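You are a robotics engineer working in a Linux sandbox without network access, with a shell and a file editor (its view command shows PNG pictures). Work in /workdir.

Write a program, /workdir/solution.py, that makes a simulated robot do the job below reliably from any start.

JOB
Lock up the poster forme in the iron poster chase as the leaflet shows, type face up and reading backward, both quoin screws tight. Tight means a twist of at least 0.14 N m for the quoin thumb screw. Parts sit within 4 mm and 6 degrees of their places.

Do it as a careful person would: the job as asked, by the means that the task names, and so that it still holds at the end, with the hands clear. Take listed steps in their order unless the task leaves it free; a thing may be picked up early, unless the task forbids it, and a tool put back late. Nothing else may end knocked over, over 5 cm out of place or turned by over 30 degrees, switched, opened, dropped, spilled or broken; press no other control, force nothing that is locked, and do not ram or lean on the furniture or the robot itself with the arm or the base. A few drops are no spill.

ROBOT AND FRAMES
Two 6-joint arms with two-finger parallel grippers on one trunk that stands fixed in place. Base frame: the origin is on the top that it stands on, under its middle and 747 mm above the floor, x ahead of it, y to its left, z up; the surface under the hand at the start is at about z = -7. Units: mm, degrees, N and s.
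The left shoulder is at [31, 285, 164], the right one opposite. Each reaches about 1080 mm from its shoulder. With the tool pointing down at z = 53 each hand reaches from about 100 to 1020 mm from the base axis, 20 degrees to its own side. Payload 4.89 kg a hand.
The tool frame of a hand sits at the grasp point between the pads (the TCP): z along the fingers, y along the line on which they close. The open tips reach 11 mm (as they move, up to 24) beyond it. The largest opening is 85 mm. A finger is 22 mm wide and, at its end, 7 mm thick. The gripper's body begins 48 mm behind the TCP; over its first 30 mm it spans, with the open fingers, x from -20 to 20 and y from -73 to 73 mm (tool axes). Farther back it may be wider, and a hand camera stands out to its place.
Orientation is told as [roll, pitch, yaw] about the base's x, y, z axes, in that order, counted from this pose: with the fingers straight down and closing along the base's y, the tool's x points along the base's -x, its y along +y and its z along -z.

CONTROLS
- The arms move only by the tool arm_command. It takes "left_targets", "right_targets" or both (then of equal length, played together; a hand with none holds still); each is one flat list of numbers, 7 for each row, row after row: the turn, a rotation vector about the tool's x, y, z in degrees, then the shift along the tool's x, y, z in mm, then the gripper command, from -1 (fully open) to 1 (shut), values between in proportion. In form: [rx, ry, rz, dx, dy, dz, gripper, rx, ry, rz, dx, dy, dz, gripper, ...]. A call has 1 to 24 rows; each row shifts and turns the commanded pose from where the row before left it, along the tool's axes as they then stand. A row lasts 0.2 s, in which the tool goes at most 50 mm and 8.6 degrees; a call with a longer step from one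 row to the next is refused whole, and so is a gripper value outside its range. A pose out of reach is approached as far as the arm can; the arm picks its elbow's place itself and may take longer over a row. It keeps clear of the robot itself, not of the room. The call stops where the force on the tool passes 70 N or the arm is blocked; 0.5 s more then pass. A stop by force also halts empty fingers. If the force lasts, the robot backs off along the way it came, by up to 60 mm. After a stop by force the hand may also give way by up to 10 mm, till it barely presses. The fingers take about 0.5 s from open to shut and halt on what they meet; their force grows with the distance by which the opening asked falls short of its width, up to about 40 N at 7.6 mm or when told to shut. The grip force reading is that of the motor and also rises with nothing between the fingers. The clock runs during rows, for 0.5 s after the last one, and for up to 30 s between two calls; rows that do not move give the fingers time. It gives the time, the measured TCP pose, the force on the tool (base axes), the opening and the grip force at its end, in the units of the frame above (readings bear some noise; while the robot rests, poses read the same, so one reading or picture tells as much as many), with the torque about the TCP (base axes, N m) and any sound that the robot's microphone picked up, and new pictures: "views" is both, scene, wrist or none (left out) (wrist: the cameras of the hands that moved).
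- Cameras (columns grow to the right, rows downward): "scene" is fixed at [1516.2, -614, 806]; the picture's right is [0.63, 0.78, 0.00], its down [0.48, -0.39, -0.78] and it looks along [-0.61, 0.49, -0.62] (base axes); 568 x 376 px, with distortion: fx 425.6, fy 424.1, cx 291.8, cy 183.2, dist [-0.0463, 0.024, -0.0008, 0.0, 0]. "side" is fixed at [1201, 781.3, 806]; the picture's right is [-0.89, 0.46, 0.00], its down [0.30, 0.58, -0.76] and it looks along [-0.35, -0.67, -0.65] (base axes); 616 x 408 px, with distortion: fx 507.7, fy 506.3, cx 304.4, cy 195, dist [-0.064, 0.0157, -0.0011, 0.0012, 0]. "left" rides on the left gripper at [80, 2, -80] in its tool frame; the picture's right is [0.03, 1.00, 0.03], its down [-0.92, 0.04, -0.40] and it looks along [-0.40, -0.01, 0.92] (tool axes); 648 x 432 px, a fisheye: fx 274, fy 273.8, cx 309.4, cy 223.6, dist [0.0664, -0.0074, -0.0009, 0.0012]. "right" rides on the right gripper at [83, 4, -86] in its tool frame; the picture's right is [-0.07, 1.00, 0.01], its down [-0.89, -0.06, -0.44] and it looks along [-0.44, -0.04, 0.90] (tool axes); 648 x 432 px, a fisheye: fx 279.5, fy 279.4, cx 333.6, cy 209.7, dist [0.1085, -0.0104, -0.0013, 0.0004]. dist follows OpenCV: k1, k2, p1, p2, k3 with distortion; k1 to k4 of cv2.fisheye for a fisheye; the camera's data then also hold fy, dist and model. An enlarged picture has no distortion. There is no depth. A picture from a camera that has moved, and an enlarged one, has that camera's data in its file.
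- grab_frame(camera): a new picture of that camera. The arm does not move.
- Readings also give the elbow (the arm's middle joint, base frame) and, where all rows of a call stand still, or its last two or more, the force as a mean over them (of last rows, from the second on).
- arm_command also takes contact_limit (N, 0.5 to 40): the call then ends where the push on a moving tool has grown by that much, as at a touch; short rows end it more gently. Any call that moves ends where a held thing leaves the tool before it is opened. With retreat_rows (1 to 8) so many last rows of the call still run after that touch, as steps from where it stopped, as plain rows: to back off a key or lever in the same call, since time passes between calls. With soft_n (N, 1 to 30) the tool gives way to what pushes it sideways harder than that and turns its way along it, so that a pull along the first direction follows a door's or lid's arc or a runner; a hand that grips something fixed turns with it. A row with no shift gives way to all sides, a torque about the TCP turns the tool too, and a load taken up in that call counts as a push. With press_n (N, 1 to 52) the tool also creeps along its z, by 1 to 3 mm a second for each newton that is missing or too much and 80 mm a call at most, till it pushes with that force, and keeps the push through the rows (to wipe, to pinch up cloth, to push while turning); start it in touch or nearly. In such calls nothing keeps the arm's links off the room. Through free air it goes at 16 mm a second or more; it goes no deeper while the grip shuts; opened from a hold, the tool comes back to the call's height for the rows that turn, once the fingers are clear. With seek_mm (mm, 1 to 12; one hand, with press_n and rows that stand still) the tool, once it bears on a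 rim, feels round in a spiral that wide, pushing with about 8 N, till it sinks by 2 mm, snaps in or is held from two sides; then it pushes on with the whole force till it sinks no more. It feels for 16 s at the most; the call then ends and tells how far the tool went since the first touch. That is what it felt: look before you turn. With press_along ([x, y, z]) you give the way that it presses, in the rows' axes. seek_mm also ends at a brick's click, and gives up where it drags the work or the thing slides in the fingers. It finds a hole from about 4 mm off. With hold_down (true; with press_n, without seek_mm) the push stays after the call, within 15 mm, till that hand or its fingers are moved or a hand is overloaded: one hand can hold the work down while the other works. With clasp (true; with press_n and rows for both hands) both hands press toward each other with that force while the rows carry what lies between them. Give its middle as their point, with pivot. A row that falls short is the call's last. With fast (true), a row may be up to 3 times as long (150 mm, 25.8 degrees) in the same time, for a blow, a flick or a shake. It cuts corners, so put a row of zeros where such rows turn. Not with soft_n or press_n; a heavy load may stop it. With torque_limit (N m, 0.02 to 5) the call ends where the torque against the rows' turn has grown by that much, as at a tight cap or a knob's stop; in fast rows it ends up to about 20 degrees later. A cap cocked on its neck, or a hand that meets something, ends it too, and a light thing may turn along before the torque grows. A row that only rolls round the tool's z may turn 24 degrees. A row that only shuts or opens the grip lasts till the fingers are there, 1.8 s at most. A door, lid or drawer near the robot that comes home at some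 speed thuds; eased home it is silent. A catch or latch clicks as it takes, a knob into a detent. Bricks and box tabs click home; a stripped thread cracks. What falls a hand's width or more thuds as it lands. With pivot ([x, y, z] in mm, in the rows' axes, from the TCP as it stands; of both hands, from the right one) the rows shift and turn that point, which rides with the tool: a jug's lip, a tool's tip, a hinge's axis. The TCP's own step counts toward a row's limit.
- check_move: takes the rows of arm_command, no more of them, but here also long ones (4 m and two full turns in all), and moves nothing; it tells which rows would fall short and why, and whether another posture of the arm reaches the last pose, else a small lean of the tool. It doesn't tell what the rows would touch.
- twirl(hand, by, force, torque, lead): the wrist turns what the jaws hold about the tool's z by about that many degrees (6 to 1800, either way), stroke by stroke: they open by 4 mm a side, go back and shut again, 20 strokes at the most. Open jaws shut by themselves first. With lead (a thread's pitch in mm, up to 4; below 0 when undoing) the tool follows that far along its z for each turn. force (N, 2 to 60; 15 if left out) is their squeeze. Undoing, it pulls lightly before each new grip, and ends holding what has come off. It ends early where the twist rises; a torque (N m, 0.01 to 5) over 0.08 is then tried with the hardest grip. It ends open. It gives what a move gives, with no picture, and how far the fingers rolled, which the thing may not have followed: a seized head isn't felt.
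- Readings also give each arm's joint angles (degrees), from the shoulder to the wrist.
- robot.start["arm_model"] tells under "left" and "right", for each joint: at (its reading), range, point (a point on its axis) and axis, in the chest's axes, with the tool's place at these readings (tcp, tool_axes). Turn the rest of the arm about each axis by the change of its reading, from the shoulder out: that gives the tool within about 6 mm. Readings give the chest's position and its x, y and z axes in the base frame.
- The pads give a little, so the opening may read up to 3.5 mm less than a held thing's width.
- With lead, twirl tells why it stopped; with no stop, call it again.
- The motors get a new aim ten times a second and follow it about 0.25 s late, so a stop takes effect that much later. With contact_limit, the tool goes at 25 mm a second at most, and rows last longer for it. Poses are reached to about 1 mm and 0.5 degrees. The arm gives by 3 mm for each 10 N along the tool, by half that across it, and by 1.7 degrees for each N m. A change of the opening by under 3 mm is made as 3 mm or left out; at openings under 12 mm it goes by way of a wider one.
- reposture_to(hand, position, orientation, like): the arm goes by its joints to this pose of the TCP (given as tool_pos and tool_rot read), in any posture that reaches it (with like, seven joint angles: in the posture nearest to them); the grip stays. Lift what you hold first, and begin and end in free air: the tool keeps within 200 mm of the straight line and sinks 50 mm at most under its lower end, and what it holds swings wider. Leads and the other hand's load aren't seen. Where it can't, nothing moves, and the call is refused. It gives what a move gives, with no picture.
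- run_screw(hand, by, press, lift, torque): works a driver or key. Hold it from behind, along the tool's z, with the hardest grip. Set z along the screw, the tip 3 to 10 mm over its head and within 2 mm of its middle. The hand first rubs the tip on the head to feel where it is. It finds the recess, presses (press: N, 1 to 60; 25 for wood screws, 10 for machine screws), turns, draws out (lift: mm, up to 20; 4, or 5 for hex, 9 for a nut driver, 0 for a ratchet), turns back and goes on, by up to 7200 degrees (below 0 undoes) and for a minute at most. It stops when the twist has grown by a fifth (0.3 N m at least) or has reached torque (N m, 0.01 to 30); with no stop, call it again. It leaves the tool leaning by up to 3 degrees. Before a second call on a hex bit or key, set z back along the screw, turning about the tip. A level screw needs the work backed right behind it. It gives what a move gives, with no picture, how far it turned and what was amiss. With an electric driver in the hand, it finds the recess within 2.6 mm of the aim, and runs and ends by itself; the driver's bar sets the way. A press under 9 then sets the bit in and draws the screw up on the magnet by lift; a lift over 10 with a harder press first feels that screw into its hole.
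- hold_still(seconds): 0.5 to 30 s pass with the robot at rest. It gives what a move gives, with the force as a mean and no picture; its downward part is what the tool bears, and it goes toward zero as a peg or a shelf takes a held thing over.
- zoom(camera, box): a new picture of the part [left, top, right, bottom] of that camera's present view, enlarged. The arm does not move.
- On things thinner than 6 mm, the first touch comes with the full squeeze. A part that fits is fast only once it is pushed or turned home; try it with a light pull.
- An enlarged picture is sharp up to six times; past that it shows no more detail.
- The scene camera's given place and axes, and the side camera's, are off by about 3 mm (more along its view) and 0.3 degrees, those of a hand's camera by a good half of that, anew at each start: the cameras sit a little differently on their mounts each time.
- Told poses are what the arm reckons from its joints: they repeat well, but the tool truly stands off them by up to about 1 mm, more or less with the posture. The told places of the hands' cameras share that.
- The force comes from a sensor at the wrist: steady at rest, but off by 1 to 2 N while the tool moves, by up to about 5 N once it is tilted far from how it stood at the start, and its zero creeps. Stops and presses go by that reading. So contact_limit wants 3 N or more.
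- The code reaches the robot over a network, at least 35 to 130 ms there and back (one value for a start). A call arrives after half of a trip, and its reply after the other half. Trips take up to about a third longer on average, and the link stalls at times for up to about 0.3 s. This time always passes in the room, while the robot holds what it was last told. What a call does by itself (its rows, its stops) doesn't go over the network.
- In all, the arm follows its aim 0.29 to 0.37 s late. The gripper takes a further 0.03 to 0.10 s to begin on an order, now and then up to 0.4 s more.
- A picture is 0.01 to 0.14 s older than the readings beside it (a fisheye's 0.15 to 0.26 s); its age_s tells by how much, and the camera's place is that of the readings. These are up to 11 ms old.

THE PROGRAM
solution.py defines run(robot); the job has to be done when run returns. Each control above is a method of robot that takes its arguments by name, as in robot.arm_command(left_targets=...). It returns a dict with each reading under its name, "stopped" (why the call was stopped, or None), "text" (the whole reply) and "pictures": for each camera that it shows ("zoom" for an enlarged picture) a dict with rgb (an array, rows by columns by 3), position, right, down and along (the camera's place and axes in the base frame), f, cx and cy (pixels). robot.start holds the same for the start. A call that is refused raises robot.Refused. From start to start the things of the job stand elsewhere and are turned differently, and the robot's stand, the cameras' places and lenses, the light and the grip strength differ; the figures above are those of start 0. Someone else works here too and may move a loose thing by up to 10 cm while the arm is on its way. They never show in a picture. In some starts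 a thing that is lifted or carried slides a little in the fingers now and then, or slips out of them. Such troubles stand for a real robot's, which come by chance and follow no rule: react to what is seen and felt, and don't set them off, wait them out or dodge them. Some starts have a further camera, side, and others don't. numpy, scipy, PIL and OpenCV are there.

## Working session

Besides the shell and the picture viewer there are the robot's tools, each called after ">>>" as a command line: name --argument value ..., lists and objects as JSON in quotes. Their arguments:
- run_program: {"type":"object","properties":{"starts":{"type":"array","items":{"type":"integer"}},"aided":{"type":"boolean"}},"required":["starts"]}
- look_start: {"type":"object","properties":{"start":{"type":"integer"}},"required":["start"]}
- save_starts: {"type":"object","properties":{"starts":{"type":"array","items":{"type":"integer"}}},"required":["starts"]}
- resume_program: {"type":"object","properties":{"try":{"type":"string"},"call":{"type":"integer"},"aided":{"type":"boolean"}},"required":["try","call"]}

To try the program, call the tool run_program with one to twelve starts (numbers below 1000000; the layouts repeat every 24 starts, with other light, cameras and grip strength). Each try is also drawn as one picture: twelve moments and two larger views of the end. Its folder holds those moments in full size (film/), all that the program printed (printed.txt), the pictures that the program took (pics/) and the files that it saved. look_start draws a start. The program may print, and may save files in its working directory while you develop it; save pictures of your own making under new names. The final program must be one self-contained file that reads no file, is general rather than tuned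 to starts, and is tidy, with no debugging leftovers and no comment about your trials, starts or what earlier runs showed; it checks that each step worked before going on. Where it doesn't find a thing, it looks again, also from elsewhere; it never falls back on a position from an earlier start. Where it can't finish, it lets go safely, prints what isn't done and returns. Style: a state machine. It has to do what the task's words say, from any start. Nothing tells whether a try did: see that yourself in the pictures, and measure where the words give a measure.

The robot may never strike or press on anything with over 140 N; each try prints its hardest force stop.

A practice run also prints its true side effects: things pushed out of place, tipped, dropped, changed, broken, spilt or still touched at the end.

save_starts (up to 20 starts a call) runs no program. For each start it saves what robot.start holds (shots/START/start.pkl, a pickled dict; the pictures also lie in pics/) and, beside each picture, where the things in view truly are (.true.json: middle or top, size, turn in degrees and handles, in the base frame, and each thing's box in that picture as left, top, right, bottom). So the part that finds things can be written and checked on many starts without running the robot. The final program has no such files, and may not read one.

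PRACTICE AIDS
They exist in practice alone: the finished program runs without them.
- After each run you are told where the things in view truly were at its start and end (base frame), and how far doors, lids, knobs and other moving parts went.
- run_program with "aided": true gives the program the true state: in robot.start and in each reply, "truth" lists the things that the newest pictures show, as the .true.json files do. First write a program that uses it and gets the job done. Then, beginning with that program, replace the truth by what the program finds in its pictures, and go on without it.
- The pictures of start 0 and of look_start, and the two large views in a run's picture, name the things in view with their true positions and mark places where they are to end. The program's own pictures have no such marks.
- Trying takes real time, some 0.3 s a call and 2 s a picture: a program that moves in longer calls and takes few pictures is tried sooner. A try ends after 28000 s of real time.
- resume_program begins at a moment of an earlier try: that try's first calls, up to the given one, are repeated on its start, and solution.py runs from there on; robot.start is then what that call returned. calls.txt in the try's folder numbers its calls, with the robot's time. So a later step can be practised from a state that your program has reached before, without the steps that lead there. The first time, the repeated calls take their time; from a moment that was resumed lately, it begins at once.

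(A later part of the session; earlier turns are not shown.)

```bash
cd /workdir && cat src/30_views.py src/32_search.py src/34_fixtures.py src/36_parts.py
```

```text
# ----------------------------------------------------------------------------
# Pictures, and fitting the edges of a shape to them
# ----------------------------------------------------------------------------
class View:
    """A picture with its camera; `screens` are boxes that stand in the way."""

    def __init__(self, picture, screens=()):
        self.picture = picture
        self.rgb = picture["rgb"].astype(np.float32)
        self.size = np.array(self.rgb.shape[1::-1])
        self.told = np.eye(4)
        self.told[:3] = np.column_stack([picture[key] for key in ("right", "down", "along", "position")])
        self.pose = self.told
        self.arm, self.tool = None, None
        self.screens = list(screens)

    @property
    def eye(self):
        return self.pose[:3, 3]

    def project(self, points):
        lens = self.picture
        x, y, z = np.moveaxis((points - self.eye) @ self.pose[:3, :3], -1, 0)
        if lens.get("model") == "fisheye":
            radius = np.hypot(x, y) + 1e-9
            angle = np.arctan2(radius, z)
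            stretch = angle * np.polyval([*lens["dist"][3::-1], 1], angle ** 2) / radius
            x, y = x * stretch, y * stretch
        else:
            x, y = x / np.maximum(z, 1e-3), y / np.maximum(z, 1e-3)
            if "dist" in lens:
                k1, k2, p1, p2 = lens["dist"][:4]
                square = np.minimum(x * x + y * y, 2)
                stretch = 1 + k1 * square + k2 * square ** 2
                x, y = (x * stretch + 2 * p1 * x * y + p2 * (square + 2 * x * x),
                        y * stretch + 2 * p2 * x * y + p1 * (square + 2 * y * y))
        return np.stack([lens["cx"] + lens["f"] * x, lens["cy"] + lens.get("fy", lens["f"]) * y], -1)

    def frames(self, points, border=3):
        pixels = self.project(points)
        return ((pixels > border) & (pixels < self.size - 1 - border)).all(-1)

    def sees(self, points, screens=()):
        seen = self.frames(points)
        for box in (*self.screens, *screens):
            seen &= ~box.hides(self.eye, points)
        return seen

    def colours(self, pixels):
        grid = np.clip(pixels, -1e4, 1e4).astype(np.float32).reshape(len(pixels), -1, 2)
        found = cv2.remap(self.rgb, grid, None, cv2.INTER_LINEAR, borderMode=cv2.BORDER_REPLICATE)
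        return found.reshape(*pixels.shape[:-1], 3)


def edge_profiles(view, pixels, normals, reach):
    """How much of a sharp edge there is at each half pixel along each normal, from 0 to 1."""
    steps = np.arange(-2 * reach - 2, 2 * reach + 3) / 2
    lines = pixels[:, None] + normals[:, None] * steps[:, None]
    along = normals[:, None, ::-1] * [1, -1]
    colour = np.log(sum(view.colours(lines + k * along) for k in (-1, 0, 1)) / 3 + 40)
    change = colour[:, 4:] - colour[:, :-4]
    strength = norm(change - 0.8 * cv2.blur(change, (21, 1)))
    peak = cv2.dilate(strength, np.ones((1, 5), np.uint8)) + 1e-6
    return (strength / peak) ** 2 * peak ** 2 / (peak ** 2 + 0.08 ** 2) * (strength < 1.3 * norm(change))


def align(views, trace, tangents, spans, spreads=(), coarse=1.0):
    """Find the numbers for which the points `trace(numbers)` lie on the edges of the views.

    The first numbers are searched within their `spans`; further ones are only
    refined, from `coarse` pixels off, and held back by their `spreads`.
    Returns the numbers and each point's support.
    """
    scales = np.array([*spans, *spreads], float)
    numbers = np.zeros(len(scales))

    def pixels_at(values):
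        return [view.project(points) for view, points in zip(views, trace(values))]

    pixels = pixels_at(numbers)
    normals = [unit(view.project(points + 0.1 * along) - here)[:, ::-1] * [1, -1]
               for view, points, along, here in zip(views, trace(numbers), tangents, pixels)]
    slopes = np.column_stack([
        ((np.vstack(pixels_at(step)) - np.vstack(pixels)) * np.vstack(normals)).sum(1) / step.sum()
        for step in np.diag(scales / 100)])
    travel = np.abs(slopes[:, :len(spans)]) * spans
    reach = int(min(travel.sum(1).max(), 90) + 6 + 2 * coarse)
    profiles = np.vstack([edge_profiles(view, here, normal, reach)
                          for view, here, normal in zip(views, pixels, normals) if len(here)])
    offsets = np.arange(-2 * reach, 2 * reach + 1) / 2

    def read(table, moved):
        columns = np.clip(np.rint(2 * (moved + reach)), 0, 4 * reach).astype(np.int32)
        return table.ravel()[columns + np.arange(len(table), dtype=np.int32) * table.shape[1]]

    if len(spans):
        counts = np.clip(np.ceil(travel.max(0) / 1.5), 1, 10).astype(int)
        coarse = max(coarse, 0.5 * (travel.max(0) / counts).max())
        trials = lattice(*[np.linspace(-s, s, 2 * n + 1) for s, n in zip(spans, counts)])
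        trials = trials.reshape(-1, len(spans)).astype(np.float32)
        widened = cv2.dilate(profiles, np.ones((1, 2 * int(1.5 * coarse) + 1), np.uint8))
        widened = cv2.GaussianBlur(widened, (0, 1), coarse)
        some = slice(None, None, max(1, len(profiles) // 150))
        moved = trials @ slopes[some, :len(spans)].T.astype(np.float32)
        numbers[:len(spans)] = trials[read(widened[some], moved).sum(1).argmax()]
    for blur in np.geomspace(coarse, 0.7, 14):
        pull = profiles * np.exp(-0.5 * ((offsets - (slopes @ numbers)[:, None]) / blur) ** 2)
        mass = pull.sum(1) + 1e-9
        weighted = slopes.T * (mass / (mass + 1))
        numbers = np.linalg.solve(weighted @ slopes + np.diag(1 / scales ** 2), weighted @ (pull @ offsets / mass))
    return numbers, read(cv2.dilate(profiles, np.ones((1, 3), np.uint8)), slopes @ numbers)

def fit(views, shape, pose, spans, screens=()):
    """Move the shape onto its edges in the views.

    `spans` tells how far to search for each of x, y, z, rx, ry, rz (the
    shape's own axes) and scale. Returns the pose, the scale and the share of
    the edges in sight that the pictures bear out.
    """
    solids = [box.at(pose) for box in shape.solids]
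    points, facings = carry(pose, shape.points), shape.facings @ pose[:3, :3].T
    seen = [view.sees(points, [*solids, *screens]) & ((facings * (view.eye - points)).sum(1) >= 0) for view in views]
    if np.sum(seen) < 30:
        return pose, 1.0, 0.0

    def placed(numbers):
        named = dict(zip(spans, numbers))
        x, y, z, rx, ry, rz, scale = (named.get(key, 0.0) for key in ("x", "y", "z", "rx", "ry", "rz", "scale"))
        return pose @ shift([x, y, z]) @ turn([rx, ry, rz]), 1 + scale

    def trace(numbers):
        moved, scale = placed(numbers)
        return [carry(moved, scale * shape.points[mask]) for mask in seen]

    tangents = [shape.tangents[mask] @ pose[:3, :3].T for mask in seen]
    numbers, support = align(views, trace, tangents, list(spans.values()))
    return *placed(numbers), support.sum() / (len(support) + 10)


class Chart:
    """The edges that some views show in a patch of the room, as seen from above."""
    BINS = 12

    def __init__(self, views, low, high, step):
        self.views, self.low, self.step = views, np.array(low[:2], float), step
        self.cells = ((np.array(high[:2]) - self.low) // step).astype(int)
        self.levels = {}

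    def points(self, z, split=1):
        grid = lattice(*[np.arange(split * count) / split for count in self.cells])
        return np.insert(self.low + self.step * grid, 2, z, -1)

    def blank(self, table, corners):
        cells = np.int32(np.rint((corners[:, :2] - self.low) / self.step))
        cv2.fillConvexPoly(table, cv2.convexHull(cells[:, ::-1]), 0)

    def outside(self, boxes):
        free = np.ones(self.cells, np.uint8)
        for box in boxes:
            self.blank(free, box.points(1e4))
        return free

    def edges(self, z):
        """For each direction, how clear an edge there is in each cell at this height, from 0 to 100."""
        if z not in self.levels:
            fine = self.points(z, 2)
            total, weight = np.full((self.BINS, *self.cells), 0.002, np.float32), np.full(self.cells, 0.01)
            for view in self.views:
                seen = view.sees(fine[::2, ::2])
                if seen.any():
                    j, i, columns, rows = cv2.boundingRect(seen.astype(np.uint8))
                    image = view.colours(view.project(fine[2 * i:2 * (i + rows), 2 * j:2 * (j + columns)]))
                    total[:, i:i + rows, j:j + columns] += self.respond(image) * seen[i:i + rows, j:j + columns]
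                    weight += seen
            self.levels[z] = (100 * total / weight).astype(np.int16)
        return self.levels[z]

    def respond(self, image):
        image = cv2.GaussianBlur(np.log(image + 40), (0, 0), 0.7)
        dx, dy = np.gradient(image, axis=(0, 1))
        xx, xy, yy = (np.einsum("ijk,ijk->ij", a, b) for a, b in ((dx, dx), (dx, dy), (dy, dy)))
        sharp = cv2.morphologyEx(np.sqrt(xx + yy), cv2.MORPH_TOPHAT, np.ones((7, 7), np.uint8))
        peak = cv2.dilate(sharp, np.ones((3, 3), np.uint8))
        clear = sharp * peak / (peak ** 2 + 0.03 ** 2)
        maps = []
        for cos, sin, _ in (toward(yaw).tolist() for yaw in np.arange(self.BINS) * 180 / self.BINS):
            share = (sin * sin * xx - 2 * sin * cos * xy + cos * cos * yy) / (xx + yy + 1e-9)
            near = cv2.dilate(clear * cv2.pow(share, 8), np.ones((3, 3), np.uint8))[::2, ::2]
            maps.append(near - 0.7 * cv2.blur(near, (15, 15)))
        return np.array(maps)

    def search(self, shape, z, count, period=360, allowed=True):
        """The likeliest poses of a shape that stands at this height."""
        level = np.flatnonzero(np.abs(shape.tangents[:, 2]) < 0.75)[::3]
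        points, directions = shape.points[level], heading(shape.tangents[level])
        rim = int(norm(points[:, :2]).max() / self.step) + 2
        heights = z + 4 * np.rint(points[:, 2] / 4)
        tables = {height: np.pad(self.edges(height), ((0, 0), (rim, rim), (rim, rim))) for height in set(heights)}
        best, yaws = np.zeros(self.cells, np.int16), np.zeros(self.cells, np.float32)
        for yaw in np.linspace(0, period, int(period * rim / 100) + 1, endpoint=False):
            cells = np.rint(carry(turn(Z * yaw), points)[:, :2] / self.step).astype(int) + rim
            bins = np.rint((directions + yaw) * self.BINS / 180).astype(int) % self.BINS
            score = np.zeros(self.cells, np.int16)
            for (i, j), height, which in zip(cells, heights, bins):
                score += tables[height][which, i:i + self.cells[0], j:j + self.cells[1]]
            yaws[score > best] = yaw
            best = np.maximum(best, score)
        best *= allowed
        poses = []
        while len(poses) < count and best.any():
            i, j = np.unravel_index(best.argmax(), best.shape)
            poses.append(flat(*(self.low + self.step * np.array([i, j])), z, yaws[i, j]))
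            self.blank(best, carry(poses[-1], np.clip(shape.hull.points(1e4), [-70, -15, 0], [70, 15, 0])))
            cv2.circle(best, (int(j), int(i)), 4, 0, -1)
        return poses


# ----------------------------------------------------------------------------
# Finding the chase and the standing cards
# ----------------------------------------------------------------------------
SCALES = np.arange(0.88, 1.13, 0.03)


def find_chase(view, low, high, z, step):
    """The pose, scale and support of the chase in one view; its label tells where the head is."""
    chart, tries = Chart([view], low, high, step), []
    for scale in SCALES:
        shape = CHASE.scaled(scale)
        for pose in chart.search(shape, z, 2, 180):
            pose, growth, support = fit([view], shape, pose, dict(x=1.7 * step, y=1.7 * step, rz=step, scale=0.02))
            tries.append((pose, scale * growth, support))
    pose, scale, support = max(tries, key=last, default=(np.eye(4), 1.0, 0.0))
    label = scale * (Box.standing(40, 8, LOW, LOW).points(3) + Y * (INSIDE[1] + WALL) / 2)
    pose = max(pose, pose @ turn(Z * 180), key=lambda way: view.colours(view.project(carry(way, label))).mean())
    return pose, scale, support


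def calibrate(views, pose, scale, offsets):
    """Fit the chase, at the height that was felt, and the hands' cameras to each other.

    Returns the pose, the scale and the support, and for each arm its camera's
    correction and how far its told poses lie off.
    """
    arms = list(dict.fromkeys(view.arm for view in views))
    lenses = {view.arm: shift(carry(inverse(view.tool), view.eye)) for view in views}
    pose, growth, _ = fit(views, CHASE.scaled(scale), pose, dict(x=6, y=6, rz=1, scale=0.05))
    state = pose, scale * growth, {arm: (np.eye(4), offsets[arm]) for arm in arms}

    def changed(numbers):
        hands = {arm: (lenses[arm] @ shift(own[:3]) @ turn(own[3:6]) @ inverse(lenses[arm]) @ state[2][arm][0],
                       state[2][arm][1] + [*own[6:], 0]) for arm, own in zip(arms, numbers[4:].reshape(-1, 8))}
        return state[0] @ flat(*numbers[:2], 0, numbers[2]), state[1] * (1 + numbers[3]), hands

    def trace(numbers):
        moved, size, hands = changed(numbers)
        return [carry(view.tool @ inverse(view.tool @ hands[view.arm][0]) @ shift(hands[view.arm][1]) @ moved,
                      size * CHASE.points[mask]) for view, mask in zip(views, seen)]

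    shape = CHASE.scaled(state[1]).at(pose)
    seen = [view.sees(shape.points, [box.grown(-0.5) for box in shape.solids]) for view in views]
    spreads = [5, 5, 1, 0.05] + [0.5, 0.5, 0.8, 0.1, 0.1, 0.1, 0.2, 0.2] * len(arms)
    for coarse in (6, 3, 1.5, 1):
        numbers, support = align(views, trace, [shape.tangents[mask] for mask in seen], [], spreads, coarse)
        state = changed(numbers)
    return state[0], state[1], support.mean(), state[2]


def find_cards(views, chase_pose, z):
    """The standing cards behind the chase's head, as placed shapes."""
    region = Box.between([-520, 80, -100], [520, 460, 100]).at(chase_pose)
    corners = region.grown(240).points(1e4)
    chart, cards = Chart(views, corners.min(0), corners.max(0), 8), []

    def refined(pose, scale, play):
        spans = dict(x=play, y=1.5 * play, rz=play / 6, scale=0.012)
        pose, growth, support = fit(views, CARD.scaled(scale), pose, spans, [one.solids[0] for one in cards])
        return pose, scale * growth, support

    while len(cards) < 2:
        feet = [CHASE.solids[-1].at(chase_pose), *(one.solids[1] for one in cards)]
        feet = [foot.grown([-15, -15, 3]) for foot in feet]
        allowed = (region.distance(chart.points(z)) < 0) & chart.outside([foot.grown(30) for foot in feet])
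        tries = [refined(pose, scale, 10) for scale in np.arange(0.9, 1.11, 0.025)
                 for pose in chart.search(CARD.scaled(scale), z, 6, allowed=allowed)
                 if not any(CARD.solids[1].grown([-25, -25, 0]).at(pose).meets(foot) for foot in feet)]
        tries = [refined(*refined(pose, scale, 4)[:2], 3) for pose, scale, _ in sorted(tries, key=last)[-6:]]
        pose, scale, support = max(tries, key=last, default=(None, None, 0.0))
        if support < 0.55:
            break
        cards.append(CARD.scaled(scale).at(pose))
    return cards


# ----------------------------------------------------------------------------
# Finding the loose parts
# ----------------------------------------------------------------------------
BELIEVABLE = 0.55


@dataclass(eq=False)
class Part:
    kind: str
    shape: Shape
    pose: np.ndarray = None
    place: np.ndarray = None
    last_seen: np.ndarray = None
    lead: float = 0.0   # how much better it has looked this way round than the other
    home: bool = False  # pushed until it bore, or screwed tight

    @property
    def hull(self):
        return self.shape.hull.at(self.pose)

    @property
    def middle(self):
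        return self.hull.pose[:3, 3]

    @property
    def rest(self):
        return max(self.rests(), key=lambda rest: rest[2, :3] @ self.pose[2, :3])

    def near_place(self, distance, angle):
        if self.pose is None or self.pose[2, 2] < 0.99:
            return False
        period = 360 if self.kind in GLYPHS and self.kind != "I" else 180
        askew = abs(wrap(heading(self.pose[:, 0]) - heading(self.place[:, 0]), period))
        return norm((self.pose - self.place)[:3, 3]) < distance and (askew < angle or self.kind == "screw")

    def boxes(self, pose=None):
        """The room that it takes up at a pose, or where it lies."""
        boxes = [self.shape.hull]
        if self.kind == "quoin":
            boss = 2 * BOSS_RADIUS * self.shape.size[2] / BOSS_TOP
            boxes = [self.shape.solids[0], Box.standing(boss, boss, 0, self.shape.size[2])]
        return [box.at(self.pose if pose is None else pose) for box in boxes]

    def rests(self):
        """Its poses when it lies on each of its faces, over the origin."""
        rests = []
        for face in FACES[self.kind]:
            corners = carry(turn(face), self.shape.hull.points(1e3))
            rests.append(shift([*-corners.mean(0)[:2], -corners[:, 2].min()]) @ turn(face))
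        return rests


def inked(part, points):
    """Which points of a letter, in its own frame, lie on its printing face."""
    scale = part.shape.size[1] / BODY
    outlines = [scale * np.reshape(flat_list, (-1, 2)) for flat_list in GLYPHS[part.kind]]
    return np.array([sum(cv2.pointPolygonTest(np.float32(outline), (x, y), False) > 0 for outline in outlines) == 1
                     for x, y, _ in points.tolist()])


def colour_doubt(views, part, pose):
    """How badly the colours on top of a part at this pose suit it; 0 if they suit it well."""
    face_up = part.kind in GLYPHS and pose[2, 2] > 0.8
    box = part.shape.hull if face_up else part.shape.solids[0]
    points = box.grown(np.where(np.abs(pose[2, :3]) > 0.7, 0, -1.5)).points(2.5)
    points = points[points @ np.rint(pose[2, :3]) > (points @ np.rint(pose[2, :3])).max() - 0.1]
    ink, placed, doubts = inked(part, points) if face_up else None, carry(pose, points), []
    for view in views:
        seen = view.sees(placed)
        if seen.mean() > 0.6:
            colours = view.colours(view.project(placed[seen]))
            tints = -np.diff(colours, axis=1) / (colours.mean(1, keepdims=True) + 20)
            material, doubt = part.kind if part.kind in TINTS else "wood", 0.0
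            if face_up:
                material = "red ink" if part.kind in "SALE" else "black ink"
                likeness = -unit(tints[:, 1] - tints[:, 1].mean()) @ unit(ink[seen] - ink[seen].mean())
                tints, doubt = tints[ink[seen]], 0.5 * max(0, 0.75 - likeness) * (part.kind != "I")
            tint = np.median(tints, 0)
            doubts.append(doubt + 2 * np.abs(tint - np.clip(tint, *TINTS[material])).sum())
    return min(doubts, default=0.2)


def weigh(views, part, rest, stand, play=3.0, screens=()):
    """Fit a part that rests near a level pose; returns its score and its pose."""
    shape = part.shape.at(rest)
    swing = np.degrees(play / norm(shape.hull.half[:2]))
    for share in (1, 0.35):
        spans = dict(x=share * play, y=share * play, rz=share * swing)
        if part.kind == "screw" and abs(rest[2, 2]) > 0.5:
            del spans["rz"]
        stand, _, support = fit(views, shape, stand, spans, screens)
    return support - colour_doubt(views, part, stand @ rest), stand @ rest


def sightings(chart, part, z, count, toppled, allowed=True):
    """Scored poses at which the part may lie, the best first."""
    found = []
    for rest in part.rests()[:None if toppled else 1]:
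        for stand in chart.search(part.shape.at(rest).upper_half(), z, count, allowed=allowed):
            for spin in (0, 180) if part.kind in GLYPHS or rest[2, 2] < 0.5 else (0,):
                score, pose = weigh(chart.views, part, rest, stand @ turn(Z * spin), 3 * chart.step)
                found.append((score - 0.06 * (rest[2, 2] < 0.5), pose))
    return sorted(found, key=lambda one: -one[0])


def identify(chart, parts, z, taken, toppled):
    """Give poses to as many of the parts as the chart shows outside the boxes that are taken."""
    taken = list(taken)
    for _ in range(4):
        missing = {part.kind: part for part in parts if part.pose is None}
        allowed = chart.outside(taken)
        offers = [(score, kind, pose) for kind, part in missing.items()
                  for score, pose in sightings(chart, part, z, 4, kind in toppled, allowed) if score > BELIEVABLE]
        before = len(taken)
        for _, kind, pose in sorted(offers, key=lambda offer: -offer[0]):
            part = next((part for part in parts if part.kind == kind and part.pose is None), None)
            if part and not any(part.shape.hull.grown(-4).at(pose).meets(box) for box in taken):
                part.pose = pose
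                taken.append(part.hull)
        if len(taken) == before:
            break
```

```bash
cd /workdir && cat src/40_kinematics.py src/45_arm.py src/48_bench.py
```

```text
# ----------------------------------------------------------------------------
# The arms' geometry. A posture is [swing of the arm, reach of its wrist,
# height of the TCP, outward tilt, sideways lean and roll of the tool].
# ----------------------------------------------------------------------------
DOWN = turn(Y * 180)
WIDE = 85.2
FINGER_WIDTH, FINGER_THICKNESS, TIP_THICKNESS, TIP_LENGTH = 22.0, 12.5, 7.0, 4.5
UPPER_ARM, FOREARM, WRIST_ASIDE, WRIST_AHEAD, TOOL_LENGTH = 425.0, 392.0, 134.0, 100.0, 242.0
LIMITS = np.array([[-80, 60, -30, -50, -55, -170], [80, 815, 650, 70, 55, 170]])
EFFORT = np.array([12.0, 1.0, 1.0, 5.0, 5.0, 2.0])
PARKED = np.array([-12.0, 270.0, 420.0, 0.0, 0.0, 0.0])
TRUNK = Box.standing(130, 130, 0, 700)
BASES = [Box.standing(200, 200, -15, 100).at(shift([60, y, 0])) for y in (-420, 420)]


def tip_reach(opening):
    """How far the finger tips stand beyond the TCP."""
    return 57.15 * np.sqrt(1 - (opening / 114.3 - 0.1028) ** 2) - 32.85


def fingers(opening):
    """The ends of both fingers as boxes in the tool's frame."""
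    tip, x = tip_reach(opening), FINGER_WIDTH / 2
    return [Box.between([-x, side * opening / 2, tip - top], [x, side * (opening / 2 + thickness), tip - bottom])
            for side in (-1, 1)
            for thickness, bottom, top in ((TIP_THICKNESS, 0, TIP_LENGTH), (FINGER_THICKNESS, TIP_LENGTH, 38))]


def hand_balls(opening):
    """The gripper above its fingers, with its camera, as rows of centre and radius in the tool's frame."""
    knuckle = opening / 2 + 18
    return np.array([[0, -knuckle, -38, 20], [0, knuckle, -38, 20], [0, -52, -66, 23], [0, 52, -66, 23],
                     [0, 0, -88, 42], [0, 0, -125, 45], [0, 0, -165, 45], [0, 0, -205, 42],
                     [84, 2, -100, 30], [50, 0, -125, 25], [-48, 0, -85, 28]], float)


def gaps(balls, others):
    """For each set of balls, its least distance from the other balls."""
    apart = cdist(balls[..., :3].reshape(-1, 3), others[:, :3]) - others[:, 3]
    return (apart.min(1).reshape(balls.shape[:2]) - balls[..., 3]).min(1)


class Linkage:
    """Relates the postures of one arm, its tool's poses and the room that it takes up."""

    def __init__(self, side):
        self.inward = np.array([1, -side, 1])
        self.shoulder = np.array([60.0, 420.0 * side, 164.0])

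    def axes(self, swing):
        cos, sin = np.cos(swing)[:, None], np.sin(swing)[:, None]
        return (cos * X + sin * Y) * self.inward, (cos * Y - sin * X) * self.inward

    def postures(self, poses):
        poses = np.reshape(poses, (-1, 4, 4))
        tool_x, tool_z = poses[:, :3, 0], poses[:, :3, 2]
        wrist = poses[:, :3, 3] - TOOL_LENGTH * tool_z - self.shoulder
        swing = np.radians(heading(wrist * self.inward)) - np.arcsin(np.minimum(WRIST_ASIDE / norm(wrist[:, :2]), 1))
        out, aside = self.axes(swing)
        tilt = np.arctan2((tool_z * out).sum(1), -tool_z[:, 2])
        lean = np.arcsin(np.clip((tool_z * aside).sum(1), -1, 1))
        back = -np.cos(tilt)[:, None] * out - np.sin(tilt)[:, None] * Z
        roll = np.arctan2((np.cross(tool_z, back) * tool_x).sum(1), (back * tool_x).sum(1))
        reach = (wrist * out).sum(1) - WRIST_AHEAD * np.cos(tilt)
        return np.column_stack([np.degrees(swing), reach, poses[:, 2, 3], *np.degrees([tilt, lean, roll])])

    def joints(self, postures):
        """The tool's poses, and for each the first wrist joint and the arm's two level axes."""
        postures = np.reshape(postures, (-1, 6))
        out, aside = self.axes(np.radians(postures[:, 0]))
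        tilt, lean, roll = np.radians(postures[:, 3:]).T[..., None]
        ahead = np.cos(tilt) * out + np.sin(tilt) * Z
        tool_z = np.cos(lean) * (np.sin(tilt) * out - np.cos(tilt) * Z) + np.sin(lean) * aside
        tool_x = -np.cos(roll) * ahead - np.sin(roll) * np.cross(tool_z, ahead)
        onward = WRIST_ASIDE * aside + WRIST_AHEAD * ahead + TOOL_LENGTH * tool_z
        wrist = self.shoulder + postures[:, 1:2] * out
        wrist[:, 2] = postures[:, 2] - onward[:, 2]
        poses = np.tile(np.eye(4), (len(postures), 1, 1))
        poses[:, :3] = np.stack([tool_x, np.cross(tool_z, tool_x), tool_z, wrist + onward], -1)
        return poses, wrist, out, aside

    def poses(self, postures):
        return self.joints(postures)[0]

    def body(self, postures):
        """Which postures the arm can take, and for each the balls that fill its upper and its lower half."""
        poses, wrist, out, aside = self.joints(postures)
        span = norm(wrist - self.shoulder)
        possible = ((postures > LIMITS[0]) & (postures < LIMITS[1])).all(1) & (span > 150) & (span < 811)
        rise = np.arcsin((wrist[:, 2] - self.shoulder[2]) / span)
        rise += np.arccos(np.clip((span ** 2 + UPPER_ARM ** 2 - FOREARM ** 2) / (2 * span * UPPER_ARM), -1, 1))
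        elbow = self.shoulder + UPPER_ARM * (np.cos(rise)[:, None] * out + np.sin(rise)[:, None] * Z)
        shoulder = np.broadcast_to(self.shoulder, wrist.shape)

        def rod(start, end, radius, count):
            return np.insert(np.linspace(start, end, count, axis=1), 3, radius, -1)

        upper = [rod(shoulder - 120 * Z, shoulder, 65, 3), rod(shoulder + 70 * aside, shoulder + 155 * aside, 60, 3),
                 rod(shoulder + 138 * aside, elbow + 138 * aside, 50, 12),
                 rod(elbow + 25 * aside, elbow + 147 * aside, 56, 6)]
        second, third = wrist + WRIST_ASIDE * aside, poses[:, :3, 3] - TOOL_LENGTH * poses[:, :3, 2]
        lower = [rod(elbow + 7 * aside, wrist + 7 * aside, 41, 24), rod(wrist - 20 * aside, second, 43, 6),
                 rod(1.3 * second - 0.3 * third, third, 45, 5)]
        return possible, np.hstack(upper), np.hstack(lower)


def placed_balls(poses, balls):
    centres = balls[:, :3] @ poses[:, :3, :3].transpose(0, 2, 1) + poses[:, None, :3, 3]
    return np.dstack([centres, np.broadcast_to(balls[:, 3], centres.shape[:2])])


@dataclass
class Space:
    """What one arm has to keep clear of: tall boxes, low boxes, the bench's top and the other arm."""
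    linkage: Linkage
    tall: list
    low: list
    floor: float
    other: np.ndarray

    def arm_room(self, postures, opening=WIDE):
        """The least clearance of the arm and the gripper's body in each posture."""
        postures = np.reshape(postures, (-1, 6))
        possible, upper, lower = self.linkage.body(postures)
        room = np.full(len(postures), -1e3)
        if possible.any():
            upper, lower = upper[possible], lower[possible]
            hand = placed_balls(self.linkage.poses(postures[possible]), hand_balls(opening))
            whole = np.hstack([upper[:, 8:], lower, hand])
            own = norm(hand[:, :, None, :3] - upper[:, None, :16, :3]) - hand[:, :, None, 3] - upper[:, None, :16, 3]
            rooms = [own.min((1, 2)) - 8, gaps(whole[:, ::2], self.other) - 30,
                     (hand[..., 2] - hand[..., 3]).min(1) - self.floor]
            rooms += [(box.distance(whole[..., :3]) - whole[..., 3]).min(1) for box in self.tall]
            rooms += [(box.distance(hand[..., :3]) - hand[..., 3]).min(1) + 4 for box in self.low]
            room[possible] = np.min(rooms, 0)
        return room

    def tip_room(self, poses, boxes, spacing=11):
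        """The least clearance, in each pose of the tool, of boxes that ride with it."""
        poses = np.reshape(poses, (-1, 4, 4))
        local = np.vstack([box.points(spacing) for box in boxes])
        points = placed_balls(poses, np.insert(local, 3, 0, 1))[..., :3]
        room = np.minimum(points[..., 2].min(1) - self.floor, 30)
        for box in (*self.tall, *self.low):
            near = box.distance(poses[:, :3, 3]) < norm(local).max() + 30
            if near.any():
                room[near] = np.minimum(room[near], box.distance(points[near]).min(1))
        return room

    def route(self, start, goal, opening, load=()):
        """Postures that lead from one posture to another with room to spare, or None."""
        def room(postures):
            tips = self.tip_room(self.linkage.poses(postures), [*fingers(opening), *load])
            return np.column_stack([self.arm_room(postures, opening), tips])

        def leg(one, other):
            return np.linspace(one, other, int(norm((other - one) * EFFORT) / 12) + 2)

        wanted = np.minimum(room(np.array([start, goal])).min(0) - 1.5, [18, 10])
        stops = [start, goal]
        for end, roll, (pull, lift) in itertools.product(
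                (start, goal), (start[5], goal[5]), ((0, 0), (6, 25), (30, 70), (-70, 40), (90, 180), (190, 330))):
            stops.append([*(end[:5] + [0, -pull, lift, 0, 0]), roll])
        chance = np.random.default_rng(0)
        for spread in np.linspace(0.2, 1.5, 30):
            stop = start + chance.random() * (goal - start) + spread * chance.normal(size=6) * [12, 110, 0, 6, 0, 30]
            stops.append(stop + [0, 0, spread * 250 * chance.random(), 0, 0, 0])
        stops = np.array(stops)
        stops = stops[(room(stops) >= wanted).all(1)]
        costs, checked = cdist(stops * EFFORT, stops * EFFORT) + 40, set()
        for _ in range(300):
            before = dijkstra(costs, indices=0, return_predecessors=True)[1]
            if before[1] < 0:
                break
            chain = [(before[1], 1)]
            while chain[0][0]:
                chain.insert(0, (before[chain[0][0]], chain[0][0]))
            for one, other in chain:
                if (one, other) not in checked and (room(leg(stops[one], stops[other])) < wanted).any():
                    costs[one, other] = costs[other, one] = np.inf
                    break
                checked.add((one, other))
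            else:
                return np.vstack([leg(stops[one], stops[other]) for one, other in chain])
        return None


# ----------------------------------------------------------------------------
# One arm of the robot
# ----------------------------------------------------------------------------
class Setback(Exception):
    """A step did not work."""


class Arm:
    def __init__(self, robot, name, readings):
        self.robot, self.name, self.readings = robot, name, readings
        self.linkage = Linkage(1 if name == "left" else -1)
        self.asked = WIDE
        self.parked = PARKED
        self.held, self.hold, self.gripped = None, None, 0.0
        self.correction, self.offset = np.eye(4), np.zeros(3)
        self.lens = View(robot.start["pictures"][name])
        self.mount = inverse(self.pose) @ self.lens.told

    def read(self, what):
        return np.array(self.readings[f"{self.name}_{what}"], float)

    @property
    def pose(self):
        roll, pitch, yaw = self.read("tool_rot")
        return flat(*(self.read("tool_pos") - self.offset), yaw) @ turn(Y * pitch) @ turn(X * roll) @ DOWN

    @property
    def posture(self):
        return self.linkage.postures(self.pose)[0]

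    @property
    def opening(self):
        return float(self.read("opening"))

    @property
    def force(self):
        return self.read("contact_force")

    @property
    def load(self):
        return self.held.boxes(self.hold) if self.held else []

    def balls(self, posture):
        _, upper, lower = self.linkage.body(posture[None])
        hand = placed_balls(self.linkage.poses(posture), hand_balls(WIDE))
        return np.hstack([upper[:, ::2], lower[:, ::2], hand])[0]

    def call(self, control, **arguments):
        try:
            reply = getattr(self.robot, control)(**arguments)
        except self.robot.Refused as refusal:
            raise Setback(f"{control} was refused: {refusal}") from None
        self.readings.update(reply)
        return reply

    def play(self, poses, **options):
        """Send the tool through the poses, one for each row. Returns why it was stopped, if it was."""
        rows = [[*turn_between(one, other), *(inverse(one) @ other)[:3, 3], 1 - 2 * self.asked / WIDE]
                for one, other in zip([self.pose, *poses], poses)]
        for index in range(0, len(rows), 24):
            targets = {f"{self.name}_targets": np.ravel(rows[index:index + 24]).tolist()}
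            stopped = self.call("arm_command", **targets, **options)["stopped"]
            if stopped:
                return stopped
        return None

    def straight(self, goal, stride=12.0, **options):
        start = self.pose
        way, spin = goal[:3, 3] - start[:3, 3], turn_between(start, goal)
        count = int(max(norm(way) / stride, norm(spin) / min(stride, 7))) + 1
        shares = np.arange(1, count + 1) / count
        return self.play([shift(share * way) @ start @ turn(share * spin) for share in shares], **options)

    def slide(self, way, stride=12.0, **options):
        return self.straight(shift(way) @ self.pose, stride, **options)

    def feel(self, way, force=3.0, stride=2.5):
        """Move gently; tells whether the tool met something."""
        return bool(self.slide(way, stride, contact_limit=force))

    def settle(self, goal, tolerance=0.4):
        for _ in range(3):
            if norm(goal[:3, 3] - self.pose[:3, 3]) < tolerance and norm(turn_between(self.pose, goal)) < 0.4:
                break
            if self.straight(goal):
                raise Setback(f"the {self.name} hand was held up")

    def travel(self, postures):
        poses = self.linkage.poses(postures)
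        costs = [max(norm(other[:3, 3] - one[:3, 3]) / 42, norm(turn_between(one, other)) / 7.5, 1e-6)
                 for one, other in zip(poses, poses[1:])]
        progress = np.cumsum([0, *costs])
        pace = np.cumsum([0.5, *np.ones(int(progress[-1])), 0.5])
        rows = np.column_stack([np.interp(pace / pace[-1] * progress[-1], progress, column) for column in postures.T])
        return self.play(self.linkage.poses(rows))

    def grip(self, opening):
        self.asked = float(np.clip(opening, 0, WIDE))
        self.play([self.pose] * 2)

    def view(self, picture):
        view = View(picture, self.screens())
        view.arm, view.tool = self, shift(self.offset) @ self.pose
        self.correct(view)
        return view

    def correct(self, view):
        view.pose = shift(-self.offset) @ view.tool @ self.correction @ inverse(view.tool) @ view.told

    def screens(self):
        """The parts of the gripper that stand in its camera's view."""
        opening = max(self.opening, 0)
        links = [Box.between([-21, side * (opening / 2 - 1), tip_reach(opening) - 34], [21, side * 78, -110])
                 for side in (-1, 1)]
        boxes = [*(box.grown(1.5) for box in fingers(opening)), *links, Box.between([-36, -50, -48], [36, 50, -150])]
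        return [box.at(self.pose) for box in boxes]


# ----------------------------------------------------------------------------
# What is known of the things on the bench
# ----------------------------------------------------------------------------
FORME = [["beech stick"], "TNIRP", ["rule"], "ELAS", ["beech stick"], ["quoin"]]
PLAY = 0.1


class Bench:
    def __init__(self):
        self.chase, self.scale = np.eye(4), 1.0
        self.cards, self.parts = [], []
        self.extent = np.empty((0, 2))

    @property
    def top(self):
        return self.chase[2, 3] - self.scale * PLATE_THICKNESS

    def lay_out(self):
        """List the parts in the leaflet's order, each with its place in the chase."""
        self.parts = []
        (left, head), rows = self.scale * INSIDE / 2 * [-1, 1], []

        def add(kind, x, y, z=0.0, yaw=0.0):
            self.parts.append(Part(kind, SHAPES[kind].scaled(self.scale), place=self.chase @ flat(x, y, z, yaw)))

        for row in FORME:
            right = left
            for kind in row:
                width, depth, _ = self.scale * SHAPES[kind].size + PLAY
                rows.append((kind, right + width / 2, head - depth / 2))
                right += width
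            head -= depth
        right = left + self.scale * SHAPES["rule"].size[0] + 4 * PLAY
        stick, quoin = (self.scale * SHAPES[kind].size[1] for kind in ("side stick", "quoin"))
        bosses = [(rows[-1][1] + 1.2, (head + depth - self.scale * INSIDE[1] / 2) / 2), ((right + stick - left) / 2, 0)]
        for entry in rows[:-1]:
            add(*entry)
        add("side stick", right + stick / 2, 0, yaw=90)
        add("quoin", *bosses[0])
        add("quoin", *bosses[1], yaw=90)
        for boss in bosses:
            add("screw", *boss, self.scale * BOSS_TOP)
        self.parts.append(Part("block", SHAPES["block"]))

    def screens(self):
        return [one.solids[0] for one in self.cards]

    def tall(self):
        return [box for one in self.cards for box in (one.solids[0], *one.solids[2:])]

    def fixtures(self):
        """The chase, the cards' feet, and the space behind the cards, where other work lies."""
        behind = Box.between([-450, 335, -20], [450, 650, 150])
        return [*(box.at(self.chase) for box in (*CHASE.scaled(self.scale).solids, behind)),
                *(one.solids[1] for one in self.cards)]

    def note_extent(self):
        """The bench's top reaches at least as far as things have been seen to lie on it."""
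        boxes = [CHASE.solids[-1].at(self.chase), *(one.solids[1] for one in self.cards)]
        corners = [box.points(1e4)[:, :2] for box in (*boxes, *(part.hull for part in self.lying()))]
        self.extent = cv2.convexHull(np.float32(np.vstack([self.extent, *corners])))[:, 0]

    def supports(self, points):
        """Which points are known to lie over the bench."""
        inward = unit(np.roll(self.extent, -1, 0) - self.extent)[:, ::-1] * [-1, 1]
        return (points[..., :2] @ inward.T - (self.extent * inward).sum(1) > -15).all(-1)

    def in_chase(self, points):
        return (np.abs(carry(inverse(self.chase), points)[..., :2]) < self.scale * INSIDE / 2).all(-1)

    def settled(self, part, pose):
        """The pose in which a part comes to lie when it is let go just over the bench or the bed."""
        part = Part(part.kind, part.shape, pose)
        stand, z = pose @ inverse(part.rest), self.chase[2, 3] if self.in_chase(part.middle) else self.top
        return flat(*part.middle[:2], z, heading(stand[:, 0])) @ part.rest

    def confirm(self, views, part, play):
        """Refine a part's pose by the views, or forget it if they don't bear it out."""
        rest = part.rest
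        near = [box.grown(-0.7) for box in self.low([part]) if box.distance(part.middle) < 110]
        score, pose = weigh(views, part, rest, part.pose @ inverse(rest), play, near)
        dump('see',views[-1],part,part.pose,[(b.pose,b.half) for b in near])#D
        if part.kind in ("N", "S") and not self.in_chase(part.middle):
            rival, spun = weigh(views, part, rest, pose @ inverse(rest) @ turn(Z * 180), 1, near)
            part.lead += score - rival
            print('  lead',f([score,rival,part.lead],2))#D
            if part.lead < 0:
                score, pose, part.lead = rival, spun, -part.lead
        print('  see',part.kind,f(score,2),'moved',f((pose-part.pose)[:2,3]),f(turn_between(part.pose,pose)[2]),'at',f(carry(inverse(part.place),pose[:3,3])[:2]) if part.place is not None else '')#D
        part.last_seen, part.pose = part.middle, pose if score > BELIEVABLE - 0.1 else None
        return part.pose is not None

    def lying(self, without=()):
        return [part for part in self.parts if part.pose is not None and part not in without]

    def low(self, without=()):
        return [*self.fixtures(), *(box for part in self.lying(without) for box in part.boxes())]
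```

```bash
cd /workdir && cat src/50_rig.py src/60_grasps.py
```

```text
# ----------------------------------------------------------------------------
# Both arms and the cameras at the bench: getting about and taking pictures
# ----------------------------------------------------------------------------
def ball_points(centre, radius):
    return centre + radius * np.array([toward(yaw) for yaw in range(0, 360, 30)])


def surroundings(box):
    return np.vstack([box.grown(12).points(1e3), ball_points(box.pose[:3, 3], 70)])


class Rig:
    def __init__(self, robot, bench):
        self.robot, self.bench = robot, bench
        readings = dict(robot.start)
        self.arms = [Arm(robot, name, readings) for name in ("right", "left")]
        pictures = robot.start["pictures"]
        self.fixed = {name: View(pictures[name]) for name in ("scene", "side") if name in pictures}

    def other(self, arm):
        return self.arms[arm is self.arms[0]]

    def space(self, arm, without=()):
        """The room that this arm has while the other one is parked."""
        other = self.other(arm)
        return Space(arm.linkage, [TRUNK, *self.bench.tall()], self.bench.low([arm.held, *without]), self.bench.top,
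                     other.balls(other.parked))

    def go(self, arm, pose, opening=None):
        """Take the hand through free air to a pose; the other arm makes way first."""
        arm.asked = arm.asked if opening is None else opening
        other = self.other(arm)
        if norm((other.posture - other.parked) * EFFORT) > 30:
            space = self.space(other)
            space.other = arm.balls(arm.posture)
            self.drive(other, other.parked, space)
        self.drive(arm, arm.linkage.postures(pose)[0], self.space(arm))

    def drive(self, arm, posture, space):
        route = space.route(arm.posture, posture, max(arm.opening, arm.asked), arm.load)
        if route is None:
            raise Setback(f"the {arm.name} arm has no free way")
        stopped = arm.travel(route)
        if stopped:
            raise Setback(f"the {arm.name} arm was stopped: {stopped}")

    def viewpoints(self, arm, centre, distance, without=()):
        """Poses from which the hand's camera sees a point, and how good each is (lower is better)."""
        out = unit((centre - arm.linkage.shoulder) * [1, 1, 0])
        sight = arm.mount[:3, 3] + distance * unit(Z - 0.2 * X)
        choices = lattice([0, 8, 16, 24, 32, 40, -12, -24, -36], range(0, 360, 15)).reshape(-1, 2)
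        poses = np.array([shift(centre) @ turn(np.cross(out, Z) * tilt) @ turn(Z * yaw) @ DOWN @ shift(-sight)
                          for tilt, yaw in choices])
        space, postures, opening = self.space(arm, without), arm.linkage.postures(poses), max(arm.opening, 0)
        free = space.arm_room(postures, opening) > 12
        free[free] = space.tip_room(poses[free], [*fingers(opening), *arm.load]) > 10
        eyes = (poses @ arm.mount)[:, :3, 3]
        for box in space.tall:
            free &= ~box.grown(12).hides(centre + 15 * Z, eyes) | (box.distance(centre + 15 * Z) < 22)
        slant = np.degrees(np.arccos(unit(eyes - centre)[:, 2]))
        costs = np.abs(choices[:, 0]) / 2 + slant + norm((postures - arm.posture) * EFFORT) / 40
        return poses[free], costs[free]

    def zoom(self, camera, whole, points):
        """An enlarged picture of those of the points that lie in the camera's whole view."""
        pixels = whole.project(np.reshape(points, (-1, 3)))
        middle = np.clip((pixels.min(0) + pixels.max(0)) / 2, 25, whole.size - 25)
        half = np.maximum(np.ptp(pixels, axis=0) / 2, 24)
        box = [*np.maximum(middle - half, 0), *np.minimum(middle + half, whole.size - 1)]
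        return self.arms[0].call("zoom", camera=camera, box=[int(side) for side in box])["pictures"]["zoom"]

    def look(self, arm, points):
        """An enlarged picture of the points from where the hand is."""
        arm.play([arm.pose])
        arm.lens.pose = arm.pose @ arm.mount
        view = arm.view(self.zoom(arm.name, arm.lens, points))
        view.screens += self.bench.screens()
        return view

    def look_around(self, arm):
        """The whole view of a hand's camera."""
        arm.play([arm.pose])
        view = arm.view(arm.call("grab_frame", camera=arm.name)["pictures"][arm.name])
        view.screens += self.bench.screens()
        return view

    def look_from_afar(self, camera, points):
        screens = [*self.bench.screens(), *(box for arm in self.arms for box in arm.screens())]
        return View(self.zoom(camera, self.fixed[camera], points), screens)

    def visit(self, centre, radius, distance, arms=None, shun=()):
        """Take a hand over a point for a picture, away from the eyes of the views to shun; None if it can't be."""
        offers = []
        for arm in arms or self.arms:
            for stretch in (1, 1.25, 1.6, 2.1, 2.8, 0.8):
                for pose, cost in zip(*self.viewpoints(arm, centre, stretch * distance)):
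                    likeness = sum(max(0, 110 - norm((pose @ arm.mount)[:3, 3] - view.eye)) for view in shun)
                    offers.append((cost + 45 * abs(np.log(stretch)) + likeness, arm, pose))
        if not offers:
            return None
        _, arm, pose = min(offers, key=lambda offer: offer[0])
        self.go(arm, pose)
        return self.look(arm, ball_points(centre, radius))



# ----------------------------------------------------------------------------
# Choosing grasps, and where to put a part down to take it anew
# ----------------------------------------------------------------------------
HOVER, PAD_DEPTH, FINGER_GAP, SHALLOW = 40.0, 9.0, 16.0, 6.5


@dataclass(eq=False)
class Grasp:
    """The tool's pose in a part's frame when the jaws are shut on it."""
    pose: np.ndarray
    width: float
    cost: float


def bite(width, tip, tilt=0.0, flip=0.0):
    """The tool over the origin, closing along y, with its lowest corner at the height `tip`."""
    angle = np.radians(abs(tilt))
    height = tip + PAD_DEPTH * np.cos(angle) + FINGER_WIDTH / 2 * np.sin(angle)
    return shift(Z * height) @ turn(Y * tilt) @ turn(Z * flip) @ DOWN @ shift(Z * (PAD_DEPTH - tip_reach(width)))


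def carrying_grasps(part, rest):
    """All the ways to take a part that lies on one of its faces."""
    box, grasps = part.shape.solids[0], []
    if part.kind == "screw":
        box = Box(box.pose, np.append(part.shape.hull.half[:2], box.half[2]))
    size, middle = np.abs(rest[:3, :3] @ (2 * box.half)), carry(rest, box.pose[:3, 3])
    standing_screw = part.kind == "screw" and abs(rest[2, 2]) > 0.5
    tips = [max(2.5, middle[2] - 9)] if standing_screw else [2.5, 6.0]
    for yaw in range(0, 180, 30) if standing_screw else (0, 90):
        length, width = size[1::-1] if yaw == 90 else size[:2]
        endwise = abs(toward(yaw + 90) @ rest[:3, 2]) > 0.5
        if width > 60 or (endwise and part.kind == "screw"):
            continue
        offsets = np.linspace(-1, 1, 7) * (length / 2 - 10) if length > 60 else [0] if length < 28 else [0, -8, 8]
        for offset, tilt, flip, tip in itertools.product(offsets, range(-55, 56, 11), (0, 180), tips):
            if not (endwise and part.kind == "quoin" and abs(offset) < 25):
                pose = inverse(rest) @ flat(*middle[:2], 0, yaw) @ shift(X * offset) @ bite(width, tip, tilt, flip)
                grasps.append(Grasp(pose, width, abs(tilt) / 2 + abs(offset) + 8 * (tip - tips[0])))
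    return grasps


@dataclass
class Setting:
    """How a part goes into the chase: the grasps that suit, and the poses at which it is let go."""
    grasps: list
    poses: list
    along: np.ndarray = None
    across: np.ndarray = None
    drop: float = 0.0

    @staticmethod
    def of(part, bench):
        """Most parts are slid `along` their row in the jaws, a finger's room off, and then pushed `across` it."""
        (length, width, height), scale = 2 * part.shape.solids[0].half, bench.scale
        tilts, offsets, yaws, spins, tip = (0, -9, 9, -18, 18, -27, 27), (0, -12, 12), (0,), (0, 180), 2.5
        along, across, drop, start = -part.place[:3, 0], part.place[:3, 1], 0.0, [2.5, -FINGER_GAP, 0]
        if part.kind in GLYPHS:
            offsets, spins = (0, -5, 5), (0, 180) if part.kind == "I" else (0,)
        elif part.kind == "quoin":
            width, tip, along, across, start = 2 * scale * BOSS_RADIUS, height + 1.2, None, None, 0 * X
            tilts, offsets, yaws = (0, -6, 6), (0,), (0, 90)
        elif part.kind == "screw":
            width, tip, along, across, start = 2 * scale * HEAD_RADIUS, scale * STEM + 2.5, None, None, 0 * X
            tilts, offsets, yaws, spins = (0,), (0,), range(0, 180, 30), range(0, 360, 45)
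        elif part.kind != "rule" and part is not bench.parts[0]:
            tip = height - SHALLOW
            drop = scale * TYPE_HIGH + 1.2 - tip
            start = [0, -2.5, drop]
        grasps = [Grasp(turn(Z * yaw) @ shift(X * offset) @ bite(width, tip, tilt, flip), width,
                        abs(tilt) + abs(offset) + yaw / 6 * (part.kind == "quoin"))
                  for yaw, offset, tilt, flip in itertools.product(yaws, offsets, tilts, (0, 180))]
        return Setting(grasps, [part.place @ flat(*start, spin) for spin in spins], along, across, drop)


@dataclass
class Move:
    """One hand takes a part to a pose; with a setting, that pose is in the chase."""
    arm: Arm
    part: Part
    grasp: Grasp
    goal: np.ndarray
    setting: Setting = None


class Planner:
    def __init__(self, rig):
        self.rig, self.bench = rig, rig.bench

    def costs(self, arm, part, poses, grasps, spare=6.0, margin=6.0):
        """For each pose of the part and each grasp, how awkward it is; infinite where it can't be."""
        space, table = self.rig.space(arm, [part]), np.full((len(poses), len(grasps)), np.inf)
        for width in {grasp.width for grasp in grasps}:
            which = [index for index, grasp in enumerate(grasps) if grasp.width == width]
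            tools = (np.array(poses)[:, None] @ np.array([grasps[index].pose for index in which])).reshape(-1, 4, 4)
            postures, costs = arm.linkage.postures(tools), np.full(len(tools), np.inf)
            room = space.arm_room(postures, width + 16)
            free = room > margin
            room[free] = np.minimum(room[free], space.arm_room(postures[free] + [0, 0, HOVER, 0, 0, 0], width + 35))
            free = room > margin
            if free.any():
                space.floor -= 10
                tips = space.tip_room(tools[free], [*fingers(width), *fingers(width + spare)])
                space.floor += 10
                lowest = tools[free, 2] @ np.insert(fingers(width)[0].points(1e3), 3, 1, 1).T
                tips[lowest.min(1) < space.floor + 1.5] = 0
                strain = 2 * np.maximum(18 - room[free], 0) + 3 * np.maximum(5 - tips, 0)
                costs[free] = np.where(tips > 0.2, strain + np.abs(postures[free, 5]) / 30, np.inf)
            table[:, which] = costs.reshape(len(poses), -1)
        return table + [grasp.cost for grasp in grasps]

    def holds(self, part, poses, grasps, spare=6.0):
        """Each way to hold the part at one of the poses, as cost, arm, grasp and pose, the best first."""
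        found = []
        for arm in self.rig.arms:
            table = self.costs(arm, part, poses, grasps, spare)
            found += [(column.min(), arm, grasp, poses[column.argmin()])
                      for grasp, column in zip(grasps, table.T) if column.min() < np.inf]
        return sorted(found, key=first)

    def best_holds(self, part, poses, holds):
        """For each pose, the least cost among the holds, and which hold has it."""
        table = np.full((len(poses), len(holds)), np.inf)
        for arm in self.rig.arms:
            which = [index for index, hold in enumerate(holds) if hold[1] is arm]
            if which and len(poses):
                table[:, which] = self.costs(arm, part, poses, [holds[index][2] for index in which], 14, 10)
        table += [hold[0] for hold in holds]
        return table.min(1), table.argmin(1)

    def stages(self, part, rest, toward_point):
        """Free poses on the bench for a part on one face, those on its way first."""
        bench = self.bench
        spots = carry(bench.chase, lattice(np.arange(-520, 521, 26), np.arange(-260, 201, 26), [0]).reshape(-1, 3))
        poses = np.array([turn(Z * yaw) for yaw in range(0, 360, 15)]) @ rest
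        poses = (np.array([flat(x, y, bench.top, heading(bench.chase[:, 0])) for x, y, _ in spots])[:, None] @ poses)
        poses = poses.reshape(-1, 4, 4)
        outline = np.insert(part.shape.hull.points(25), 3, 0, 1)
        poses = poses[bench.supports(placed_balls(poses, outline)[..., :3]).all(1)]
        space = Space(None, [TRUNK, *BASES, *bench.tall()], bench.low([part]), bench.top - 30, None)
        poses = poses[space.tip_room(poses, [part.shape.hull], 14) > 9]
        middles = poses[:, :3, 3]
        detour = norm(middles - part.middle) + 1.3 * norm(middles - toward_point)
        return poses[np.argsort(detour + 60 * np.random.default_rng().random(len(poses)))]

    def next_move(self, part):
        """The move that brings a part nearer to its place, or None if no hand can take it."""
        setting = Setting.of(part, self.bench)
        ends = self.holds(part, setting.poses, setting.grasps, 3.5)
        if not ends:
            raise Setback(f"no hand can get the {part.kind} to its place")
        starts = self.holds(part, [part.pose], setting.grasps) if part.pose[2, 2] > 0.99 else []
        direct = [(start[0] + end[0], *end[1:]) for start in starts for end in ends if start[1:3] == end[1:3]]
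        if direct:
            _, arm, grasp, goal = min(direct, key=first)
            return Move(arm, part, grasp, goal, setting)
        starts = self.holds(part, [part.pose], carrying_grasps(part, part.rest))
        if not starts:
            return None
        starts, ends, fallback = thinned(starts, 30), thinned(ends, 12), None
        for rest in part.rests():
            stages = self.stages(part, rest, part.place[:3, 3])
            for index in range(0, len(stages), 200):
                batch = stages[index:index + 200]
                there, which = self.best_holds(part, batch, starts)
                batch, there, which = (values[there < np.inf] for values in (batch, there, which))
                if len(batch):
                    onward = self.best_holds(part, batch, ends)[0]
                    best = np.argmin(there + np.minimum(onward, 1e3))
                    move = Move(starts[which[best]][1], part, starts[which[best]][2], batch[best])
                    if onward[best] < np.inf:
                        return move
                    fallback = fallback or move
            if fallback:
                return fallback
        return None

    def push(self, part, way):
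        """The best way to push a part in the chase home: arm, first pose, opening and length of the stroke."""
        bench, offers = self.bench, []
        bed, wall, body = bench.chase[2, 3], bench.scale * LOW, part.shape.solids[0].at(part.pose)
        behind = body.pose[:3, 3] - way * ((body.points(1e3) - body.pose[:3, 3]) @ way).max()
        length = way @ (part.place[:3, 3] - behind) - np.abs(way @ part.place[:3, :3]) @ body.half + 2
        styles = [(90, opening, tip, cost) for opening in (0, 32)
                  for tip, cost in ((2.5, 10), (wall - 3.2, 20), (wall + 1.2, 25)) if tip < 2 * body.half[2] - 2]
        styles += [(0, 50, 2.0, 0)] * (part.kind not in GLYPHS)
        for (yaw, opening, tip, cost), tilt, flip in itertools.product(styles, range(-24, 25, 8), (0, 180)):
            pose = flat(*behind[:2], bed, heading(way) + yaw) @ bite(opening, tip, tilt, flip)
            points = carry(pose, np.vstack([box.points(2) for box in fingers(opening)]))
            front = ((points[points[:, 2] < bed + part.shape.size[2]] - behind) @ way).max()
            poses = np.array([shift(way * (share * (length - 2) - front - 2)) @ pose for share in (0, 0.5, 1)])
            for arm in self.rig.arms:
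                space = self.rig.space(arm, [part])
                room = space.arm_room(arm.linkage.postures([*poses, shift(Z * HOVER) @ poses[0]]), 60).min()
                tips = space.tip_room(poses, fingers(opening)).min() if room > 5 else 0
                if tips > 0.8:
                    strain = cost + opening / 20 + abs(tilt) + 2 * max(15 - room, 0)
                    strain += norm((arm.linkage.postures(pose)[0] - arm.posture) * EFFORT) / 50
                    offers.append((strain, arm, poses[0], opening, length))
        if not offers:
            raise Setback(f"there is no room to push the {part.kind}")
        return min(offers, key=first)[1:]


def thinned(ranked, count):
    """The best few of a ranked list, and a sample of the rest."""
    return [ranked[index] for index in np.unique(np.geomspace(1, len(ranked), count).astype(int)) - 1]
```

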